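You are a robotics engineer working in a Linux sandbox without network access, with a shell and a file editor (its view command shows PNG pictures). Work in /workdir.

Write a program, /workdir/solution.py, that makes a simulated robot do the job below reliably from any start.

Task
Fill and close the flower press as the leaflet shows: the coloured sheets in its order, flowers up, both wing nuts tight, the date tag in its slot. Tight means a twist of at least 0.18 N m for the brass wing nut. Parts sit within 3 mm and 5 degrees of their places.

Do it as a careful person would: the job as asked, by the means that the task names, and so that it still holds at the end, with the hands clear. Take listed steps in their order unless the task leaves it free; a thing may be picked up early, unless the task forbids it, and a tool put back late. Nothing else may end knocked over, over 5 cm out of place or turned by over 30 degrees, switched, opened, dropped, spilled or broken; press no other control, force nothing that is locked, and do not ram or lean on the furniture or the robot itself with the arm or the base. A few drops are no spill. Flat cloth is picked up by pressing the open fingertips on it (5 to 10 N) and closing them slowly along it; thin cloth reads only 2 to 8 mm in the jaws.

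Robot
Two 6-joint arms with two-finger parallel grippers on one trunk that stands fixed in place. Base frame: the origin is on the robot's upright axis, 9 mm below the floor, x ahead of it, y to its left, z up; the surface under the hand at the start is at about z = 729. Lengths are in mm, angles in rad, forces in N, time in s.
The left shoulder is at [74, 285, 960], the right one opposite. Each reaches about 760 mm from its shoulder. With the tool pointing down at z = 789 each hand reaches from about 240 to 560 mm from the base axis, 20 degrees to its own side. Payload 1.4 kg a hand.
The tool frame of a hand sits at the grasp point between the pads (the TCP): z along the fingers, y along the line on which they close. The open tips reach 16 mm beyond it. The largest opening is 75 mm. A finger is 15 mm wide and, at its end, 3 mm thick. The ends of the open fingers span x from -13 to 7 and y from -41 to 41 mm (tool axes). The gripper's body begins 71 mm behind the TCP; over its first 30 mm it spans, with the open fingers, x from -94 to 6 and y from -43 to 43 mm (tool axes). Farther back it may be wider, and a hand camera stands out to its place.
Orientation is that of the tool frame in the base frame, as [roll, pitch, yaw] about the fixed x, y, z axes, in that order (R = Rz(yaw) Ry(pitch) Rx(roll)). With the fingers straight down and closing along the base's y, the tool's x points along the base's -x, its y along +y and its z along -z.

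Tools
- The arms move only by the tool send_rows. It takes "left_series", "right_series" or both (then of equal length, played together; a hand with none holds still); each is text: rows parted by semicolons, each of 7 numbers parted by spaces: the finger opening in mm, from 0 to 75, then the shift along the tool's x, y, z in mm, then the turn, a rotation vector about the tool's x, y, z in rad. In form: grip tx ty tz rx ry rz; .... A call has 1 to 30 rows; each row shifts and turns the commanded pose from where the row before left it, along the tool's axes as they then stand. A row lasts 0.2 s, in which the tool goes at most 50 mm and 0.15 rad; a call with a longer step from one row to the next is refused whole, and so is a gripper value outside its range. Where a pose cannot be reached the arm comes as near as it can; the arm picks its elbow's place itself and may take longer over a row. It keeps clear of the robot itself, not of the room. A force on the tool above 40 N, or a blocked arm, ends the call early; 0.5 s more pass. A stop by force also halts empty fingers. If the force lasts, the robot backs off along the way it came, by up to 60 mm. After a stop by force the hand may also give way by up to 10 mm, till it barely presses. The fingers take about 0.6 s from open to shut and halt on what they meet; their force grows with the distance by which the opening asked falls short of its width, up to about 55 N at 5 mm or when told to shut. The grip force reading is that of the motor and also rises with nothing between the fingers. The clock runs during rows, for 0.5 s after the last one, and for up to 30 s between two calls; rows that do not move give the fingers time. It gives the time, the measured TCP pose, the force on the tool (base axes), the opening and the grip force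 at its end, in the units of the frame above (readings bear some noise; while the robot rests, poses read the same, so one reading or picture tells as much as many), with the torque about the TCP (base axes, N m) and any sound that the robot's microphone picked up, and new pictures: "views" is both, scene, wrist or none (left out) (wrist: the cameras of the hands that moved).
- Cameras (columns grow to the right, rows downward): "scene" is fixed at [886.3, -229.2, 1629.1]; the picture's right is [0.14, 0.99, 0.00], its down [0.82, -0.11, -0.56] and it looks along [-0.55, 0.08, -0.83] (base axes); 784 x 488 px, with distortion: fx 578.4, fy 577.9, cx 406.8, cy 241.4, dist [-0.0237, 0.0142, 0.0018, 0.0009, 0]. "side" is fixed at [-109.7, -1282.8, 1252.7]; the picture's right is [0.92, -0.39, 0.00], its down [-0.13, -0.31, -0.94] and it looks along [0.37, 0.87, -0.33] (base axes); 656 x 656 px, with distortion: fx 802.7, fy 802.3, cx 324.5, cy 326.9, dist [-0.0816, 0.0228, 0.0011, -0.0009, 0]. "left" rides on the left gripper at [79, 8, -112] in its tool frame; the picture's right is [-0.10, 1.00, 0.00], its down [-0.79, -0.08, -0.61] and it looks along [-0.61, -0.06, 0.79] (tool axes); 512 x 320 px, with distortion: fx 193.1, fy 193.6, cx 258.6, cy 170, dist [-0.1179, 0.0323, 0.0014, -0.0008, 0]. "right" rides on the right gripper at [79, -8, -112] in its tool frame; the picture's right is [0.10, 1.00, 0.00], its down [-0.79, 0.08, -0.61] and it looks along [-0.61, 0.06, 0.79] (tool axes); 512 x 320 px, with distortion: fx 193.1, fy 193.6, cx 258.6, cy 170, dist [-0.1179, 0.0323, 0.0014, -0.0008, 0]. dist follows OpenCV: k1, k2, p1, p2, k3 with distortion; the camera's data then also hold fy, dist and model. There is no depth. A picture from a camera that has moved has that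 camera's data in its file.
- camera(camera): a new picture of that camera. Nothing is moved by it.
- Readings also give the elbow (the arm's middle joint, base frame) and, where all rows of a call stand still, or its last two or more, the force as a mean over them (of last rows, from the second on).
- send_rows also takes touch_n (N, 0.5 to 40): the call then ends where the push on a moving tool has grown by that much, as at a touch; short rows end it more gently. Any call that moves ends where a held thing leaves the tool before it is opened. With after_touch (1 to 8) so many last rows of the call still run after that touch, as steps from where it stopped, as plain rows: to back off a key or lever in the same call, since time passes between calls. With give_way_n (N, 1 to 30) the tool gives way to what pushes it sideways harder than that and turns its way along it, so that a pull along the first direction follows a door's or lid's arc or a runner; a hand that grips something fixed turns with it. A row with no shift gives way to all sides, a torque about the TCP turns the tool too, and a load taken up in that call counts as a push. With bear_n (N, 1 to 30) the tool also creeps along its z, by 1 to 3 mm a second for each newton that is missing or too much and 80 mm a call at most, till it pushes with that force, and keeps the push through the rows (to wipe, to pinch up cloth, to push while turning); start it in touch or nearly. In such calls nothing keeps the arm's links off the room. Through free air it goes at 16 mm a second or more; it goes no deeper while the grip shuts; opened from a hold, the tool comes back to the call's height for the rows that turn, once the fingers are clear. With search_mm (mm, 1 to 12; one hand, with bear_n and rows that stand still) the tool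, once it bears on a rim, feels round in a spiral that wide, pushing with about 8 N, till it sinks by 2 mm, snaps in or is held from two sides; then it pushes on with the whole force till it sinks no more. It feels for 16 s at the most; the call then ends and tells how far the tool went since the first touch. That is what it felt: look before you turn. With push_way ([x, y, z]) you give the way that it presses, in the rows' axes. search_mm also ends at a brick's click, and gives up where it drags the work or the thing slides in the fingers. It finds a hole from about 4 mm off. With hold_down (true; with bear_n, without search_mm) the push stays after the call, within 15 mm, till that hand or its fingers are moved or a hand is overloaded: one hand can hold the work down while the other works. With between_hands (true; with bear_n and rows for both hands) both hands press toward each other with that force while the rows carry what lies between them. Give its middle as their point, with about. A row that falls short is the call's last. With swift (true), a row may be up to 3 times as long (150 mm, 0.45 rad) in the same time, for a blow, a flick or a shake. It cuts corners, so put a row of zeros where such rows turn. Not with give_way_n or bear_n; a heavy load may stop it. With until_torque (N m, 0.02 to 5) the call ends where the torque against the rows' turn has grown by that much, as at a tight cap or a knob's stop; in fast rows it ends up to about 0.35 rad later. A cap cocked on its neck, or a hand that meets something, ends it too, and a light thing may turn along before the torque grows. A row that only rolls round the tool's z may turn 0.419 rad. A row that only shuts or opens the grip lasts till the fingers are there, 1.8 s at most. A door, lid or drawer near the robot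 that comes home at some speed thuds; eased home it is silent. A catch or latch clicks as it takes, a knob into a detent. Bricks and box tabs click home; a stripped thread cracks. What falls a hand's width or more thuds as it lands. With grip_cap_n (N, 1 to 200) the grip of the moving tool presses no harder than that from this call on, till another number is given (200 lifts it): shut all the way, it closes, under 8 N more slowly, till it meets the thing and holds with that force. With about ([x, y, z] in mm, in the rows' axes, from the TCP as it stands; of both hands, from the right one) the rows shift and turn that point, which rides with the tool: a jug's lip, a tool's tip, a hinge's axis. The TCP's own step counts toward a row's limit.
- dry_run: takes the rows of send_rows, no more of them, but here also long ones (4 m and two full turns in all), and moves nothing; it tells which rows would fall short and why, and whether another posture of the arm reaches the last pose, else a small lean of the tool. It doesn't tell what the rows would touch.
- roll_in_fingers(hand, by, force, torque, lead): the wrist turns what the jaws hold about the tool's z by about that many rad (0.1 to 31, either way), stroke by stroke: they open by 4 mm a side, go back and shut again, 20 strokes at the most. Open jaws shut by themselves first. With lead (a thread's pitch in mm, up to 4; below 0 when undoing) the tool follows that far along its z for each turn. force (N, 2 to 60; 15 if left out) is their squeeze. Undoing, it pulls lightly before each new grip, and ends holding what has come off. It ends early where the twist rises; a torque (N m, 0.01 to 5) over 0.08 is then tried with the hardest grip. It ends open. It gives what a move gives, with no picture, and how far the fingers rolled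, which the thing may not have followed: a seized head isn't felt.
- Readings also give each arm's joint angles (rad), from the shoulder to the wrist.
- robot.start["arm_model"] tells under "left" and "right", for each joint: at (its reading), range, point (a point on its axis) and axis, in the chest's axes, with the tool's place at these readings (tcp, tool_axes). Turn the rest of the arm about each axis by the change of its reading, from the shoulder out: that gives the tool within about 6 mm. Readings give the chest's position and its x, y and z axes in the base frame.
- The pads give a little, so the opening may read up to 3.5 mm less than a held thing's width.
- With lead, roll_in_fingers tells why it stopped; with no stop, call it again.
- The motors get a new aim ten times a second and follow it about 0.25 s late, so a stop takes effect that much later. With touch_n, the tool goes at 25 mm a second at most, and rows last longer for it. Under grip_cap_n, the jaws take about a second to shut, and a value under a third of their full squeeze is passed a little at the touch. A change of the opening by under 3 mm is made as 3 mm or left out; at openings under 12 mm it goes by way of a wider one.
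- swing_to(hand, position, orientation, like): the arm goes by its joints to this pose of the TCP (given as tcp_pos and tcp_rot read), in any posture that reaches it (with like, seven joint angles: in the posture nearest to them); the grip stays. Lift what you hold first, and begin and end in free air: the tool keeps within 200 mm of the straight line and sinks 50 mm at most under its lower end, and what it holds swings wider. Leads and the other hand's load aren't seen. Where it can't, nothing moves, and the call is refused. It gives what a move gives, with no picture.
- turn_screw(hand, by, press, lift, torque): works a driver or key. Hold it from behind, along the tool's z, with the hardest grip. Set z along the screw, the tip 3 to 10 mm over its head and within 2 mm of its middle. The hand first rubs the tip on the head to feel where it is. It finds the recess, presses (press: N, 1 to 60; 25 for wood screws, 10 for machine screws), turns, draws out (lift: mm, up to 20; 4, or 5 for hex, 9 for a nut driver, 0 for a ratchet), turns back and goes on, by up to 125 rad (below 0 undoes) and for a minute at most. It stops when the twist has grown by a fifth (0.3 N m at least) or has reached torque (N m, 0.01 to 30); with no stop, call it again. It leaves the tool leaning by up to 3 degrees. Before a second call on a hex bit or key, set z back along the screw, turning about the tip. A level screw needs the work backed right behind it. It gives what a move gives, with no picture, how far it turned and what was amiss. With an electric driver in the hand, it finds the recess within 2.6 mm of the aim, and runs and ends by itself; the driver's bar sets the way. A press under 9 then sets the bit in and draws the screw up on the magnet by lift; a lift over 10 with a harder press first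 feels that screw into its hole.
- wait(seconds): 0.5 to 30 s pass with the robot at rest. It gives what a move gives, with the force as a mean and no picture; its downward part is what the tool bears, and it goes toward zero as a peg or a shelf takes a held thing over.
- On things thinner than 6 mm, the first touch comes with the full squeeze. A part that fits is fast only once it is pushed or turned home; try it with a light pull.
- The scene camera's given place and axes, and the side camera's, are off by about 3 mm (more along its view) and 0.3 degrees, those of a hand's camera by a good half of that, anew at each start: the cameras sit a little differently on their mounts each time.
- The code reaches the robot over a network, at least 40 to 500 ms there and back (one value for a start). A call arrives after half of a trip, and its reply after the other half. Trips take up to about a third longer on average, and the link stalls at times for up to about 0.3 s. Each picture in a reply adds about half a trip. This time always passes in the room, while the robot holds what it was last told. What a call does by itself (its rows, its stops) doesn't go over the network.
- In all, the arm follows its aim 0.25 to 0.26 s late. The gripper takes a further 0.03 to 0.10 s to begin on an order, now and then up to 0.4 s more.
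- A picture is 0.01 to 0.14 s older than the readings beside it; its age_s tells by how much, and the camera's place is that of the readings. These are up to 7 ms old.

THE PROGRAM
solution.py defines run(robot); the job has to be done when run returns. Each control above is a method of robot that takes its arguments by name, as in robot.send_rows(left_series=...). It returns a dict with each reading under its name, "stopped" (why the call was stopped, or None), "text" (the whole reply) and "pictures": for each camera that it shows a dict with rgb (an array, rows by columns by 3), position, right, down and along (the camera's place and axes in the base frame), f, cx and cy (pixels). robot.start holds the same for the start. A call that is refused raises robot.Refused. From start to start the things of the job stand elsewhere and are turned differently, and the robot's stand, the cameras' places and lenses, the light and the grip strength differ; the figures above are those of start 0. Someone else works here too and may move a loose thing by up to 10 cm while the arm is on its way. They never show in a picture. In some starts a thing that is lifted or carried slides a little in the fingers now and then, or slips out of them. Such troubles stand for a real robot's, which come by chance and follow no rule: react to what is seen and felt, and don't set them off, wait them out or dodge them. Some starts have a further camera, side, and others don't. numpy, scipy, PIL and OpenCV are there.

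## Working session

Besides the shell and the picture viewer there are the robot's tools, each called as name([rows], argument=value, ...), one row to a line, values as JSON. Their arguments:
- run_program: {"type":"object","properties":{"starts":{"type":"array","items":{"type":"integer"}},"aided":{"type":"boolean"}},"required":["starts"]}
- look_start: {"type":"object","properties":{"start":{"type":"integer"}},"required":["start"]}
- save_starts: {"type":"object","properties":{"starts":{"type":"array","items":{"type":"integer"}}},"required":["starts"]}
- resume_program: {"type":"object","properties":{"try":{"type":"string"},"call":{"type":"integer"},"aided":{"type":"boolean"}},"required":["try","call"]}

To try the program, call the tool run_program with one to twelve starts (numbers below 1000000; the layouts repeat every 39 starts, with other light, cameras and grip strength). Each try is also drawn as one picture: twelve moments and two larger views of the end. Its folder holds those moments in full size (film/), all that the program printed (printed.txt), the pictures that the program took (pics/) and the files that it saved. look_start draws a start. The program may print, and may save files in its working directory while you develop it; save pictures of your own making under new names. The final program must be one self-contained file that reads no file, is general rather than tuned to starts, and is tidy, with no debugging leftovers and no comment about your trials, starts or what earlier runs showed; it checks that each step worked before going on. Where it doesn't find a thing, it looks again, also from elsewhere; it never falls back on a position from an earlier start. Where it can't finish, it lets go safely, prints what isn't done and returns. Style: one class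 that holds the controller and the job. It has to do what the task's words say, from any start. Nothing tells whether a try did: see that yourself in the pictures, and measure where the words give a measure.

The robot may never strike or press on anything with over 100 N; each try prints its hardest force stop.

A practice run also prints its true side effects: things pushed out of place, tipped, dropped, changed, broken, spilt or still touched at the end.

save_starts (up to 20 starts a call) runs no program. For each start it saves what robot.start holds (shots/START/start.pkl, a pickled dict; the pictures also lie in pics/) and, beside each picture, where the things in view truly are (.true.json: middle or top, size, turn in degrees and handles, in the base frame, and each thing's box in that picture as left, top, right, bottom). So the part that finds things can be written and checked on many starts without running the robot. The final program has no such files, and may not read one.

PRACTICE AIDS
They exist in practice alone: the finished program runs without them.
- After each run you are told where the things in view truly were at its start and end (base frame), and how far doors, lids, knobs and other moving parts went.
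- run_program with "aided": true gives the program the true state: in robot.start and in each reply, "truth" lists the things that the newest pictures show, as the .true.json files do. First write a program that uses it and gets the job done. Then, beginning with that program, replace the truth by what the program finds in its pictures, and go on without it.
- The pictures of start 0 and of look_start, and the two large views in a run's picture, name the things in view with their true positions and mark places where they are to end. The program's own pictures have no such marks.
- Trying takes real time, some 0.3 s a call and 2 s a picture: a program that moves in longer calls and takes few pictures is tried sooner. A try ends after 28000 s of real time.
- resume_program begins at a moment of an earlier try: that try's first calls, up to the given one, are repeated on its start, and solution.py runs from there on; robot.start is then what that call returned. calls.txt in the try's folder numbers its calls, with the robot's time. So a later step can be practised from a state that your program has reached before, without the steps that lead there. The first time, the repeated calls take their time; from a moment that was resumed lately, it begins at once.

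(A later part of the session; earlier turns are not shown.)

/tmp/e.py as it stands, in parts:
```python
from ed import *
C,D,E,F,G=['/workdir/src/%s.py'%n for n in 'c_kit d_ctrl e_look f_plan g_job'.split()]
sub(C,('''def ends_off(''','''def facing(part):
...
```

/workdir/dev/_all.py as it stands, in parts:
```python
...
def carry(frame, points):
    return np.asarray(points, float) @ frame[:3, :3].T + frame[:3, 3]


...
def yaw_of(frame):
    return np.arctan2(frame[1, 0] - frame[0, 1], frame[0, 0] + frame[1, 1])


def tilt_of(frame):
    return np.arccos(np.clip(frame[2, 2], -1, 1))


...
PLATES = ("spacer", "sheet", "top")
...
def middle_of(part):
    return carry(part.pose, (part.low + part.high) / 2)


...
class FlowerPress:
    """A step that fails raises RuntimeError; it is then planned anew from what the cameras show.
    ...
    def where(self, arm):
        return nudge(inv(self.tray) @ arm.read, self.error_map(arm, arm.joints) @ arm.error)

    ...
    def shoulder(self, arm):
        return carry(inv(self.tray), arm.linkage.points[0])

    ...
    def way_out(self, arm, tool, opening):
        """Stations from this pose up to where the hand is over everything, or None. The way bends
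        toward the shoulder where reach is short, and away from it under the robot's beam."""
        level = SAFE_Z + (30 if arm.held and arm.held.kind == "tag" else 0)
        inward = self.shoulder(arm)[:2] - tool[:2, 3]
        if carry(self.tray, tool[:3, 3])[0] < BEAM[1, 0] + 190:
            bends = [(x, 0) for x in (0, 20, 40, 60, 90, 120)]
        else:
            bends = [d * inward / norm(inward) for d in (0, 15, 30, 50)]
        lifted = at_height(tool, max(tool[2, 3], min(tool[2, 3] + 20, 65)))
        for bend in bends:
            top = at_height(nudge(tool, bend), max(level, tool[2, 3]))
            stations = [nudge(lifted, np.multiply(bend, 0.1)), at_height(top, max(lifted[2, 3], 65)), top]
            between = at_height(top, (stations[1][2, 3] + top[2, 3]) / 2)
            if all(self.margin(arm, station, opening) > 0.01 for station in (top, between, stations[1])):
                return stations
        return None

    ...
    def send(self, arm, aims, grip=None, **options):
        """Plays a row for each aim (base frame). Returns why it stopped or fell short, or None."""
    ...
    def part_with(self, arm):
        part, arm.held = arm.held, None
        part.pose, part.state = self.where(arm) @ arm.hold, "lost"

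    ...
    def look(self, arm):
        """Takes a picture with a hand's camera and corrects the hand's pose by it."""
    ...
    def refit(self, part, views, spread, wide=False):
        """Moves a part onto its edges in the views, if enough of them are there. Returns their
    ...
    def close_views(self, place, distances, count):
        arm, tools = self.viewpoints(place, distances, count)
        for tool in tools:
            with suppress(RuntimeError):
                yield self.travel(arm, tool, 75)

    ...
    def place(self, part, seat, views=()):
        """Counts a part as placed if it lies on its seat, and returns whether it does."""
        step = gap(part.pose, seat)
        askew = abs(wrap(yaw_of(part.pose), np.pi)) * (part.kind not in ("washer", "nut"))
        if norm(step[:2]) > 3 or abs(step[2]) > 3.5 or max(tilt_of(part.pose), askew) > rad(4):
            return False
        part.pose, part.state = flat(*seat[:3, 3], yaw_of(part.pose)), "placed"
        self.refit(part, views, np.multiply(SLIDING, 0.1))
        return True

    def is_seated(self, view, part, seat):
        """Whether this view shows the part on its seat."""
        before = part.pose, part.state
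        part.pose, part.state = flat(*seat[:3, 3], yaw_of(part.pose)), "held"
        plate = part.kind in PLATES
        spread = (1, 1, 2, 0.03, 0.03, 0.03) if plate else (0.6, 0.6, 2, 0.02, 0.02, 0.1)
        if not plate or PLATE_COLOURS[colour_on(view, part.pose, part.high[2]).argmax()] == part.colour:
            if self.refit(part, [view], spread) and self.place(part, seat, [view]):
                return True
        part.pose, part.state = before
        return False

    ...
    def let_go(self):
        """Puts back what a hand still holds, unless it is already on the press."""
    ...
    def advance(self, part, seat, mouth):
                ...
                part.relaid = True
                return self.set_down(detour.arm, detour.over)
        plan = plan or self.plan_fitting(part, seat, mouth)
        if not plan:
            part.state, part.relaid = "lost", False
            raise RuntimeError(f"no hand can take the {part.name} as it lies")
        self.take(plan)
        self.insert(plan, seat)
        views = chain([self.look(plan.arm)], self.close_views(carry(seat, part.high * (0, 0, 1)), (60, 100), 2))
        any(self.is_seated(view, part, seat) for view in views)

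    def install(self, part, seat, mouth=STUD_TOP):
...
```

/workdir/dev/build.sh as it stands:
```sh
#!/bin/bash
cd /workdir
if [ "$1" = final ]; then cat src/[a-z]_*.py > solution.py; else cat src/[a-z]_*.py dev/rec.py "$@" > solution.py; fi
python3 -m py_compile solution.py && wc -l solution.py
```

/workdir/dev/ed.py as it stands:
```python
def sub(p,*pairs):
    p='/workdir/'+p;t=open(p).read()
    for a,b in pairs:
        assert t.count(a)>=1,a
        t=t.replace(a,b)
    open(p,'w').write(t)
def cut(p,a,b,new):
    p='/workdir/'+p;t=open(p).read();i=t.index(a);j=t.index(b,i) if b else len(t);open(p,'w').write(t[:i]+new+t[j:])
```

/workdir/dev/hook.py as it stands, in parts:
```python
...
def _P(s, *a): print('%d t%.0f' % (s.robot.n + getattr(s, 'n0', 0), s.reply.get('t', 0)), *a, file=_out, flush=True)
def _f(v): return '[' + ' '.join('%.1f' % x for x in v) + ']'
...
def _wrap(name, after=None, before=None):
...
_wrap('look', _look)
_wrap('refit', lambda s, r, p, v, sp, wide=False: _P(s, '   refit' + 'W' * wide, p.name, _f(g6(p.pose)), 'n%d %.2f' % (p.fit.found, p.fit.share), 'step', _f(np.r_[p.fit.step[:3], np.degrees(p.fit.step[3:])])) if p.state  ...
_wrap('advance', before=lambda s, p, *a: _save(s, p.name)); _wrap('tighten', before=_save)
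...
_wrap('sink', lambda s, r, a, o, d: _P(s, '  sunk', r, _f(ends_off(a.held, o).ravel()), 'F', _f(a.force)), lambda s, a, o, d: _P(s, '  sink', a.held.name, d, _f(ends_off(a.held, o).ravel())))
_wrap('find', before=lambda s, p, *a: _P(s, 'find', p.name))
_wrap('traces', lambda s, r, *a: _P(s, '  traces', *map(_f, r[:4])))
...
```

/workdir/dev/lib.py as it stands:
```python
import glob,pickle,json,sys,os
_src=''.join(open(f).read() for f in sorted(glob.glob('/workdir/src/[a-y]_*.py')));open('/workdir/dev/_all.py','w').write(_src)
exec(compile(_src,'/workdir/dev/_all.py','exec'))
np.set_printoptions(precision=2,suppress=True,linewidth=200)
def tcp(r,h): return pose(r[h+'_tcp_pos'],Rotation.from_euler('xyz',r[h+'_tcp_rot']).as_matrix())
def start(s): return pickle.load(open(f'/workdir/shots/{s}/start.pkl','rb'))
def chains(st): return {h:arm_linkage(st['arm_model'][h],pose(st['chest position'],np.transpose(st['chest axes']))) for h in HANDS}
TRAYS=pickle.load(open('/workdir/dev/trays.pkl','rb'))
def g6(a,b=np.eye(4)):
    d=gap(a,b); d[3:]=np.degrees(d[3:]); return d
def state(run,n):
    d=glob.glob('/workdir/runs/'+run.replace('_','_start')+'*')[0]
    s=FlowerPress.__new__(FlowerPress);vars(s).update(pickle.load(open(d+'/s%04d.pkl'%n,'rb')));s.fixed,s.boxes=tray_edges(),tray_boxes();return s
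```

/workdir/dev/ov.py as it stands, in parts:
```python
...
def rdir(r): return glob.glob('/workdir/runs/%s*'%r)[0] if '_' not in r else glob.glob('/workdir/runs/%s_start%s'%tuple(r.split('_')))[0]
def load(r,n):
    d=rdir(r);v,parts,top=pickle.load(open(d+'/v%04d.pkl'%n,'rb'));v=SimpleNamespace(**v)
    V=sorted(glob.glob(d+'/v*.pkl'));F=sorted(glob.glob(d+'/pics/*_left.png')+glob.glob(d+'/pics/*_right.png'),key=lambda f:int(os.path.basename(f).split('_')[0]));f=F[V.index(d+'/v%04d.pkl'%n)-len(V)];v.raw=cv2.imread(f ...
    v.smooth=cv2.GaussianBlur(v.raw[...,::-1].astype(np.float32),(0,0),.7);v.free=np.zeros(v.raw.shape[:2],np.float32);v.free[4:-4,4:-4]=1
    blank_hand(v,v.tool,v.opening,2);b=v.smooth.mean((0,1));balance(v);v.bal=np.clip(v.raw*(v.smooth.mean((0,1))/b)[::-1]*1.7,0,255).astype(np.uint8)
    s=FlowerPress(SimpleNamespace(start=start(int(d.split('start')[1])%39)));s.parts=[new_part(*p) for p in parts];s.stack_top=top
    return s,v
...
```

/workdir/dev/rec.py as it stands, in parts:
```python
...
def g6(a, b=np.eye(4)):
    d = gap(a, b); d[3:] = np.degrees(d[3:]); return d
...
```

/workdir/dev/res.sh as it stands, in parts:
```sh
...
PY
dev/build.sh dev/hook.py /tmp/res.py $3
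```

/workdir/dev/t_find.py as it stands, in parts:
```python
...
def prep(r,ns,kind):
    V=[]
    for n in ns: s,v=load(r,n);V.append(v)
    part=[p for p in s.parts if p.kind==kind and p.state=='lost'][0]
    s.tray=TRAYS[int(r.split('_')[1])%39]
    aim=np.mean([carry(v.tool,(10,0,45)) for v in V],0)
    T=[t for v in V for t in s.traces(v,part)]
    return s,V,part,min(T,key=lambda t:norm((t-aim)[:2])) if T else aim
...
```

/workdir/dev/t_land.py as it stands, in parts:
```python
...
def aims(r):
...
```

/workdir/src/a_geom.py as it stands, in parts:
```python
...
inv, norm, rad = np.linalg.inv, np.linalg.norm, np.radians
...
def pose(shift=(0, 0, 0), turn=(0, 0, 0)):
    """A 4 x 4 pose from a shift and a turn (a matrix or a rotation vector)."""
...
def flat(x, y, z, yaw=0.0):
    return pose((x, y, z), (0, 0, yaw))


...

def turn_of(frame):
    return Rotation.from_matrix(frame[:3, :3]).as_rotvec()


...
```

```bash
cd /workdir/dev; sed -i "s#'/workdir/src/%s.py'#'src/%s.py'#" /tmp/e.py; cat >> /tmp/e.py <<'E'
sub('src/a_geom.py',('def turn_of(','''def unit(vector):
    return vector / norm(vector)


def turn_of('''))
sub(D,('inward = self.shoulder(arm)[:2] - tool[:2, 3]','inward = unit(self.shoulder(arm)[:2] - tool[:2, 3])'),('d * inward / norm(inward)','d * inward'))
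sub('dev/hook.py',('sp, wide=False:','sp, wide=False, least=0:'),("if p.state != 'lost' or np.ndim(sp) > 1 or sp[3] != .2 else 0","if np.ndim(sp) > 1 or (p.state != 'lost' and sp[5] != .15) or wide else 0"),
("_wrap('find',","_wrap('find_wings', lambda s, r, p, v: _P(s, '  wings', _f(g6(p.pose))))\n_wrap('stroke')\n_wrap('find',"))
E
PYTHONPATH=. python3 /tmp/e.py; cat > x.py <<'E'
from t_find import *
for r in ('031_118','031_122','031_127','031_133'):
    L=open(rdir(r)+'/dbg.txt').read().split('\n');o=[]
    for a,b in zip(L,L[1:]):
        if 'refit nut' in a and 'grip 0' in b and float(b.split()[5])>40:
            s,v=load(r,int(a.split()[0]));p=min((p for p in s.parts if p.kind=='nut'),key=lambda p:norm(p.pose[:3,3]-v.tool[:3,3]));e=p.pose;S=[]
            for t in rad(np.arange(0,180,20)):
                p.pose=e@flat(0,0,0,t);s.refit(p,[v],(0.1, 0.1, 0.5, 1e-3, 1e-3, 0.15));S.append(p.fit.share)
            o.append('%.0f/%.0f'%(100*S[0],100*max(S[2:8])))
    print(r,*o)
E
python3 x.py; sed -i "s/part=\[p for p in s.parts if p.kind==kind and p.state=='lost'\]\[0\]/part=sorted((p for p in s.parts if p.kind==kind),key=lambda p:(p.state!='lost',p.state!='held'))[0];part.state='lost'/" t_find.py; python3 t_find.py tag 024 031;  python3 t_find.py top 031_118
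```

```text
031_118 77/32 72/23 69/24 62/16 69/33 75/39 79/40 74/46 77/40 75/43 68/41 66/32 61/36 64/27 61/25 57/42 66/33 74/38 68/37 69/43 68/41 69/29 65/42 66/48 55/38 54/39 65/41
031_122 87/48 72/50 81/42 67/36 59/33 56/37 62/34 77/56 59/41 59/38 57/37 48/31 47/35 68/18 66/18 60/24 69/24 68/33 66/30 57/27 57/32 67/43 79/55 64/56 62/43 66/39 64/46
031_127 69/37 78/35 86/38 68/17 69/27 87/50 76/44 77/44 62/65 77/47 57/36 81/81 73/50 71/51 51/39 69/20 44/30 54/44 63/30 63/23 80/23 70/26 74/34 65/33 66/43 74/37 75/52 62/45 61/34 72/44 66/45 77/40
031_133 80/32 75/34 77/40 61/34 72/34 61/37 68/37 79/49 75/52 72/47 63/39 62/39 58/33 61/45 54/40 57/41 50/44 42/38 46/41 45/47 64/46 43/31 66/28 61/38 74/40 62/43 68/43 64/46
024_50 802 2 False tag [-110.0 -4.8 7.1 -1.6 -4.3 1.3] ti | True [-114.6   -0.1    2.3    0.4    3.2   -0.2] 0.93 0s
024_50 804 3 True tag [-113.6 0.1 -0.8 -0.5 1.6 -0.1] til | True [-114.1    0.1   -1.    -0.6    2.3   -0.4] 0.86 0s
024_50 861 2 True tag [-118.0 2.0 16.1 1.5 106.9 -2.3] ti | True [-117.9    2.    17.     1.7  107.7   -2.3] 0.59 2s
024_50 863 3 True tag [-118.3 2.0 15.9 2.2 106.4 -1.9] ti | True [-118.1    1.9   16.4    2.1  106.8   -1.8] 0.70 2s
024_50 883 2 True tag [21.8 -253.1 2.8 -127.9 0.9 126.1]  | True [  21.8 -253.2    1.9 -126.9    0.9  126.9] 0.96 2s
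024_50 886 3 True tag [21.6 -253.1 2.4 -127.3 0.7 126.6]  | True [  21.6 -253.2    1.9 -126.9    0.8  126.9] 0.95 3s
024_50 908 2 True tag [17.8 -247.5 2.5 111.6 27.3 -112.5] | True [  17.9 -247.6    1.9  112.    27.3 -112. ] 0.87 2s
024_50 911 3 True tag [17.7 -247.5 2.2 110.7 27.7 -113.3] | True [  17.7 -247.6    2.   112.1   27.2 -112.1] 0.87 3s
024_50 931 2 True tag [17.8 -245.2 2.1 108.2 30.9 -109.2] | True [  17.7 -245.3    2.   108.9   31.6 -108.9] 0.94 2s
024_50 934 3 True tag [17.6 -245.2 2.2 108.7 31.3 -108.9] | True [  17.7 -245.3    1.9  109.    31.5 -109. ] 0.95 3s
024_50 954 2 True tag [15.2 -248.7 2.2 110.4 29.8 -110.3] | True [  15.1 -248.7    1.9  110.4   29.5 -110.4] 0.95 2s
024_50 956 3 False tag [15.2 -248.7 2.2 110.4 29.8 -110.3 | True [  15.3 -248.7    2.   110.3   29.7 -110.3] 0.95 2s
024_50 974 2 True tag [17.5 -245.8 2.0 109.7 29.1 -110.8] | True [  17.4 -245.8    2.   110.6   29.3 -110.6] 0.94 2s
024_50 977 3 True tag [17.2 -245.8 2.0 110.8 29.5 -109.9] | True [  17.3 -245.9    2.   110.5   29.4 -110.5] 0.95 3s
024_50 996 2 True tag [17.0 -244.9 2.2 110.6 30.0 -109.9] | True [  16.9 -244.8    2.   110.2   29.8 -110.2] 0.97 2s
024_50 999 3 True tag [17.1 -244.9 2.2 110.0 30.1 -110.4] | True [  17.1 -244.9    1.9  110.2   29.9 -110.2] 0.95 2s
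024_50 1017 2 True tag [17.9 -247.2 2.7 111.6 29.6 -109.9] | True [  18.2 -247.2    1.9  110.6   29.3 -110.6] 0.85 2s
024_50 1020 3 True tag [17.7 -247.1 2.5 111.1 28.8 -110.0] | True [  17.6 -247.5    2.   110.7   29.2 -110.7] 0.83 3s
024_50 1040 2 True tag [13.7 -246.0 2.2 111.7 27.3 -112.1] | True [  13.6 -245.9    2.   111.9   27.5 -111.9] 0.97 2s
024_50 1042 3 True tag [13.6 -245.9 1.5 109.8 26.6 -113.6] | True [  13.4 -245.7    1.9  112.    27.3 -112. ] 0.94 3s
024_50 1060 2 True tag [15.2 -248.3 2.0 113.2 23.8 -114.4] | True [-113.7   -0.7   -2.1    1.     0.2  179.8] 1.00 0s
024_50 1063 3 True tag [15.4 -248.3 1.9 114.1 24.7 -113.9] | True [-113.7   -0.7   -2.1    1.     0.2  179.8] 1.00 0s
024_50 1083 2 True tag [19.3 -245.4 1.8 108.7 29.5 -111.1] | True [  19.2 -245.4    2.   110.1   29.9 -110.1] 0.94 2s
024_50 1085 3 True tag [19.3 -245.4 2.0 109.2 29.7 -110.7] | True [  19.3 -245.4    1.9  110.1   30.  -110.1] 0.91 3s
024_50 1103 2 True tag [14.9 -249.0 2.3 102.8 33.7 -107.4] | True [  15.5 -249.2    2.   106.    35.5 -106. ] 0.91 2s
024_50 1106 3 True tag [15.5 -248.8 1.8 103.9 33.1 -106.1] | True [  15.4 -248.9    2.   105.9   35.7 -105.9] 0.95 3s
024_50 1126 2 True tag [18.3 -247.5 1.9 108.8 29.9 -110.4] | True [  18.3 -247.4    2.   109.7   30.6 -109.7] 0.95 2s
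024_50 1128 3 True tag [18.3 -247.5 1.9 108.5 29.9 -110.5] | True [  18.4 -247.4    2.   109.7   30.6 -109.7] 0.91 3s
024_50 1148 2 True tag [16.4 -248.1 2.3 111.4 28.6 -110.6] | True [  16.5 -248.2    1.9  111.2   28.5 -111.2] 0.95 2s
024_50 1151 3 True tag [16.3 -248.0 1.9 110.7 28.5 -111.2] | True [-113.9   -0.6   -2.2    0.1    0.9   -0.1] 0.93 0s
024_50 1171 2 True tag [17.2 -247.1 2.0 106.5 32.6 -107.6] | True [  17.2 -247.     2.   107.4   33.7 -107.4] 0.95 2s
024_50 1173 3 True tag [17.1 -247.0 1.8 104.3 33.5 -109.4] | True [  17.  -246.8    1.9  107.5   33.6 -107.5] 0.91 3s
024_50 1191 2 True tag [18.7 -246.4 1.8 107.0 32.8 -108.3] | True [  18.6 -246.6    2.   107.9   33.  -107.9] 0.96 2s
024_50 1193 3 True tag [18.8 -246.4 2.2 107.2 33.2 -108.6] | True [  18.8 -246.7    2.   108.    32.9 -108. ] 0.95 3s
024_50 1211 2 True tag [16.4 -248.1 2.1 109.8 30.6 -109.7] | True [  16.4 -248.     1.9  109.6   30.7 -109.6] 0.96 2s
024_50 1213 3 True tag [16.4 -248.1 1.7 108.6 29.7 -110.8] | True [  16.3 -247.9    2.   109.7   30.5 -109.7] 0.95 3s
024_50 1231 2 True tag [15.1 -247.6 2.1 113.8 25.7 -112.8] | True [  15.1 -247.4    1.9  113.2   25.5 -113.2] 0.94 2s
024_50 1233 3 True tag [15.0 -247.5 2.2 113.9 25.4 -112.4] | True [  15.  -247.6    1.9  113.1   25.6 -113.1] 0.95 3s
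031_127 892 2 False tag [-113.2 0.6 0.8 -0.1 0.4 0.3] tilt | True [-115.     2.5    0.5    1.1    1.2    1. ] 0.91 0s
031_127 894 3 False tag [-113.2 0.6 0.8 -0.1 0.4 0.3] tilt | True [-114.6   -0.1    0.8   -0.2    1.     0.9] 0.85 0s
031_127 898 2 False tag [-113.2 0.6 0.8 -0.1 0.4 0.3] tilt | True [-113.7    0.2   -0.     0.4    0.4    1.1] 0.89 0s
031_127 901 3 False tag [-113.2 0.6 0.8 -0.1 0.4 0.3] tilt | True [-113.7    0.5   -0.6    0.3    0.     0.9] 0.83 0s
031_127 905 2 False tag [-113.2 0.6 0.8 -0.1 0.4 0.3] tilt | True [-114.4    1.4   -0.7    0.9    2.6    0.5] 0.98 0s
031_127 908 3 False tag [-113.2 0.6 0.8 -0.1 0.4 0.3] tilt | True [-113.9    1.2   -1.     0.9    1.9    0.6] 0.88 0s
031_127 928 2 False tag [-113.2 0.6 0.8 -0.1 0.4 0.3] tilt | True [-113.3    0.6    0.2   -0.6   -0.     0.5] 0.93 0s
031_127 930 3 False tag [-113.2 0.6 0.8 -0.1 0.4 0.3] tilt | True [-113.3    0.6   -1.    -0.3   -0.     0.3] 0.84 0s
031_127 943 2 True tag [-117.0 5.5 -5.5 4.0 2.2 -2.4] tilt | True [-112.8    1.    -0.8   -0.2   -1.5    0.6] 0.97 0s
031_127 946 3 False tag [-117.0 5.5 -5.5 4.0 2.2 -2.4] til | False [-87.  20.   5.] 0.20 2s
031_127 953 2 False tag [-117.0 5.5 -5.5 4.0 2.2 -2.4] til | True [-108.6    0.2   44.6  178.9    1.5  -10.1] 0.77 1s
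031_127 956 3 False tag [-117.0 5.5 -5.5 4.0 2.2 -2.4] til | False [-116.    4.   15.] 0.78 2s
031_127 960 2 False tag [-117.0 5.5 -5.5 4.0 2.2 -2.4] til | False [-109.    4.   15.] 0.66 1s
031_127 962 3 False tag [-117.0 5.5 -5.5 4.0 2.2 -2.4] til | True [-115.6   -0.9   -0.3   -1.     9.7   -0.9] 0.59 2s
031_127 967 2 True tag [-111.6 -0.9 2.9 -0.6 3.5 1.1] tilt | True [-117.2   -1.7   -3.5   -1.7   12.6    0.2] 0.94 0s
031_127 969 3 False tag [-111.6 -0.9 2.9 -0.6 3.5 1.1] til | True [-115.8    0.    -0.8    0.7    9.7    1.3] 0.87 0s
031_127 993 2 True tag [-104.9 -0.0 2.7 -2.5 89.8 -1.5] ti | True [-104.7    0.1    1.9   -0.4   90.     0.4] 0.82 2s
031_127 995 3 True tag [-105.0 -0.1 2.5 -2.0 89.5 -0.9] ti | True [-104.6    0.     2.    -0.6   90.     0.6] 0.87 2s
031_127 1016 2 False tag [-100.7 -257.5 3.3 -23.7 87.4 23.7 | True [ -99.  -256.8    2.   -23.6   87.7   23.6] 0.95 2s
031_127 1018 3 False tag [-100.7 -257.5 3.3 -23.7 87.4 23.7 | True [ -98.9 -256.8    1.9  -23.5   87.8   23.5] 0.78 3s
031_127 1023 2 True tag [-99.0 -256.8 2.8 -22.9 89.1 24.4]  | True [ -99.1 -256.9    1.9  -23.7   87.7   23.7] 0.94 2s
031_127 1025 3 True tag [-99.0 -256.7 3.1 -22.9 88.9 24.4]  | True [ -98.9 -257.     1.9  -23.8   87.7   23.8] 0.84 3s
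031_127 1067 2 False tag [3.1 1.8 44.4 0.1 1.4 1.3] tilt 1 | True [ 1.3  0.9 43.7 -0.8 -8.1  0.3] 0.93 0s
031_127 1069 3 False tag [3.1 1.8 44.4 0.1 1.4 1.3] tilt 1 | True [ 0.9  1.3 43.5 -1.  -7.5 -0.1] 0.87 0s
031_127 1074 2 False tag [3.1 1.8 44.4 0.1 1.4 1.3] tilt 1 | True [ 0.7  1.1 44.4 -1.4 -7.2 -0.1] 0.91 0s
031_127 1076 3 False tag [3.1 1.8 44.4 0.1 1.4 1.3] tilt 1 | True [ 0.7  1.3 44.2 -0.1 -7.3  0.1] 0.91 0s
031_127 1081 2 True tag [-5.7 1.8 89.3 1.6 171.9 -0.4] tilt | True [ 1.2  0.8 44.6 -0.9 -7.9  0.9] 0.88 0s
031_127 1083 3 False tag [-5.7 1.8 89.3 1.6 171.9 -0.4] til | True [   1.4    1.    43.3   13.    -0.7 -179. ] 0.90 0s
031_127 1104 2 True tag [-87.7 -259.5 2.2 -46.2 79.9 46.6]  | True [ -87.6 -259.5    1.9  -46.4   81.1   46.4] 0.93 2s
031_127 1106 3 True tag [-87.7 -259.1 2.6 -47.0 82.2 45.7]  | True [ -87.7 -259.2    2.   -46.2   81.1   46.2] 0.92 3s
031_118 358 2 False top [143.0 0.0 10.0 -0.0 0.0 -0.0] til | True [145.6   4.2  10.   -0.    0.    8.6] 0.93 0s
031_118 360 3 False top [143.0 0.0 10.0 -0.0 0.0 -0.0] til | True [145.9   4.7  10.   -0.    0.    8.3] 0.92 0s
031_118 364 2 False top [143.0 0.0 10.0 -0.0 0.0 -0.0] til | True [146.1   4.5  10.   -0.    0.    8.2] 0.93 0s
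031_118 366 3 False top [143.0 0.0 10.0 -0.0 0.0 -0.0] til | True [146.4   4.   10.    0.   -0.    7.9] 0.89 0s
031_118 370 2 False top [143.0 0.0 10.0 -0.0 0.0 -0.0] til | True [146.2   4.3  10.    0.   -0.    7.8] 0.88 0s
031_118 372 3 False top [143.0 0.0 10.0 -0.0 0.0 -0.0] til | True [146.5   3.9  10.    0.   -0.    7.9] 0.88 0s
031_118 379 2 False top [143.0 0.0 10.0 -0.0 0.0 -0.0] til | True [148.    3.   10.    0.   -0.    8.1] 0.92 0s
031_118 381 3 False top [143.0 0.0 10.0 -0.0 0.0 -0.0] til | True [147.6   3.2  10.    0.   -0.    7.9] 0.94 0s
031_118 389 2 False top [143.0 0.0 10.0 -0.0 0.0 -0.0] til | True [147.5   3.9  10.   -0.   -0.    8.5] 0.95 0s
031_118 391 3 False top [143.0 0.0 10.0 -0.0 0.0 -0.0] til | True [147.4   3.7  10.   -0.   -0.    8.4] 0.96 0s
031_118 413 2 False top [143.0 0.0 10.0 -0.0 0.0 -0.0] til | True [147.2   3.8  10.   -0.   -0.    8.3] 0.94 0s
031_118 415 3 False top [143.0 0.0 10.0 -0.0 0.0 -0.0] til | True [147.2   3.7  10.   -0.   -0.    8.3] 0.96 0s
031_118 442 2 True top [146.8 3.6 9.9 0.0 -0.0 8.1] tilt 0 | True [146.7   3.6  10.    0.   -0.    8.1] 0.98 0s
031_118 457 2 True top [85.7 8.5 10.0 0.0 -0.0 -0.4] tilt  | True [85.7  8.5 10.   0.  -0.  -0.4] 0.99 0s
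031_118 472 2 True top [73.8 7.2 9.9 0.0 -0.0 0.7] tilt 0 | True [73.7  7.3 10.   0.  -0.   0.7] 0.99 0s
```

```bash
cd /workdir/dev; cat > /tmp/e.py <<'E'
from ed import *
C,D,E,F,G=['src/%s.py'%n for n in 'c_kit d_ctrl e_look f_plan g_job'.split()]
sub(E,('''            if self.refit(part, views, spread, wide=True, least=0.8):''','''            if norm(middle_of(part) - place) < 45 and self.refit(part, views, spread, wide=True, least=0.8):'''))
sub(G,('''max(tilt_of(part.pose), askew) > rad(8 if part.kind == "tag" else 4):''','''max(tilt_of(part.pose), askew) > rad(4):'''),
('''        plate, tag = part.kind in PLATES, part.kind == "tag"
        part.pose, part.state = flat(*seat[:3, 3], yaw_of(part.pose)), "held"
        spread = (1, 1, 2, 0.03, 0.03, 0.03) if plate else IN_SLOT if tag else (0.6, 0.6, 2, 0.02, 0.02, 0.1)
''','''        part.pose, part.state = flat(*seat[:3, 3], yaw_of(part.pose)), "held"
        plate = part.kind in PLATES
        spread = (1, 1, 2, 0.03, 0.03, 0.03) if plate else (0.6, 0.6, 2, 0.02, 0.02, 0.1)
'''),('if self.refit(part, [view], spread, wide=tag) and self.place','if self.refit(part, [view], spread) and self.place'),
('- 0.1 * (turn > 0)','- 0.15 * (turn > 0)'),
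('''        views = chain([self.look(plan.arm)], self.close_views(carry(seat, part.high * (0, 0, 1)), (60, 100), 2))
        any(self.is_seated(view, part, seat) for view in views)
''','''        if part.kind != "tag":  # The tag may lean in its slot, so it is looked at anew from two sides.
            views = chain([self.look(plan.arm)], self.close_views(carry(seat, part.high * (0, 0, 1)), (60, 100), 2))
            any(self.is_seated(view, part, seat) for view in views)
'''))
E
PYTHONPATH=. python3 /tmp/e.py; cat t_drop.py | head -30; python3 t_drop.py 017 018 019 020 021 022 023 024 025 026 027 028 029 031 2>&1 | tail -40; cat tagtest.py
```

```text
from lib import *
for d in sorted(sum((glob.glob('../runs/%s*/log.pkl'%a) for a in sys.argv[1:]),[])):
    log=pickle.load(open(d,'rb'))
    if len(log[0])<3: continue
    n0=int(d.split('start')[1].split('/')[0]);T=inv(TRAYS[n0%39]);k=0;g=None
    for i,(n,kw,r) in enumerate(log):
        if n!='send_rows' or isinstance(r,str): continue
        h='left' if 'left_series' in kw else 'right'
        if kw.get('grip_cap_n',200)<200: k+=1;g=(r['t'],carry(T,r[h+'_tcp_pos']),kw['grip_cap_n'],i)
        if 'left the tool' in (r['stopped'] or '') and g: print(d[8:-8].replace('start',''),i,'grip#%d cap %d'%(k,g[2]),'calls',i-g[3],'dt %.1f'%(r['t']-g[0]),g[1].round(),'->',carry(T,r[h+'_tcp_pos']).round())
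024_50 166 grip#6 cap 5 calls 4 dt 6.6 [ 148. -248.   13.] -> [ 46. -73. 112.]
024_55 301 grip#8 cap 5 calls 36 dt 56.3 [ -30. -276.   38.] -> [ -32. -276.   52.]
024_55 318 grip#9 cap 5 calls 4 dt 5.7 [ -26. -238.   41.] -> [ -17. -190.  136.]
024_58 228 grip#7 cap 7 calls 4 dt 5.3 [91.  4. 36.] -> [  3.   5. 129.]
027_50 81 grip#1 cap 40 calls 72 dt 112.2 [-112.  -15.   48.] -> [-116.  -14.   79.]
028_50 13 grip#1 cap 40 calls 4 dt 5.5 [-113.  -15.   48.] -> [-79. -11. 150.]
031_118 188 grip#6 cap 5 calls 4 dt 5.1 [  65. -278.   38.] -> [  61. -276.  112.]
031_118 549 grip#14 cap 20 calls 1 dt 1.4 [-188.   16.   30.] -> [-187.   14.   60.]
031_133 619 grip#15 cap 20 calls 78 dt 184.4 [-138. -237.   17.] -> [  6. -60.  85.]

def experiment(robot):
    s = FlowerPress(robot); s.todo = ['top', 'tag']; s.run()
```

```bash
cd /workdir; cat > dev/drops.py <<'E'

_START = int(os.getcwd().split('start')[-1].split('/')[0]) if 'start' in os.getcwd() else 0
if 1000 <= _START < 5000:
    _rng, _go, _step = np.random.default_rng(_START), FlowerPress.go, FlowerPress.do_step
    def _dropping(s, arm, aims, grip=None, **options):
        if s.robot.n > getattr(s, 'limit', 1e9): s.limit = 1e9; raise LookupError('budget')
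        if arm.held and len(aims) > 15 and not getattr(arm.held, 'dropped', 0):
            arm.held.dropped = 1; p = arm.held
            _go(s, arm, aims[:_rng.integers(4, len(aims) - 7)])
            _P(s, 'DROP', p.name, _f(g6(s.where(arm) @ arm.hold)))
            s.part_with(arm); s.send(arm, [arm.aim] * 2, min(arm.opening + 14, 75)); s.send(arm, [arm.aim] * 2, 0)
            raise RuntimeError('drop')
        return _go(s, arm, aims, grip, **options)
    def _each(s, name, y):
        s.limit = s.robot.n + 150
        try: _step(s, name, y)
        except LookupError as e:
            s.limit = 1e9; print('FAILED', name, s.robot.n, e); _P(s, 'FAILED', name, e); s.let_go()
            for p in s.parts:
                if p.name == name and getattr(p, 'dropped', 0) and p.state != 'placed': p.name, p.state = 'junk', 'loose'
    _recover = FlowerPress.recover
    FlowerPress.go, FlowerPress.do_step, FlowerPress.tighten = _dropping, _each, lambda s, n: None
    FlowerPress.recover = lambda s, p, t: _recover(s, p, t) if str(t) != 'drop' else setattr(p, 'mishaps', p.mishaps + 1)
_print = print
def print(*a, **k):
    if 'file' in k or not str(a[0]).startswith(('Trying', '  STOP')): _print(*a, **k)
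    else: _print('#', *a, file=_out, flush=True)
E
dev/build.sh dev/hook.py dev/drops.py
```

```text
1870 solution.py
```

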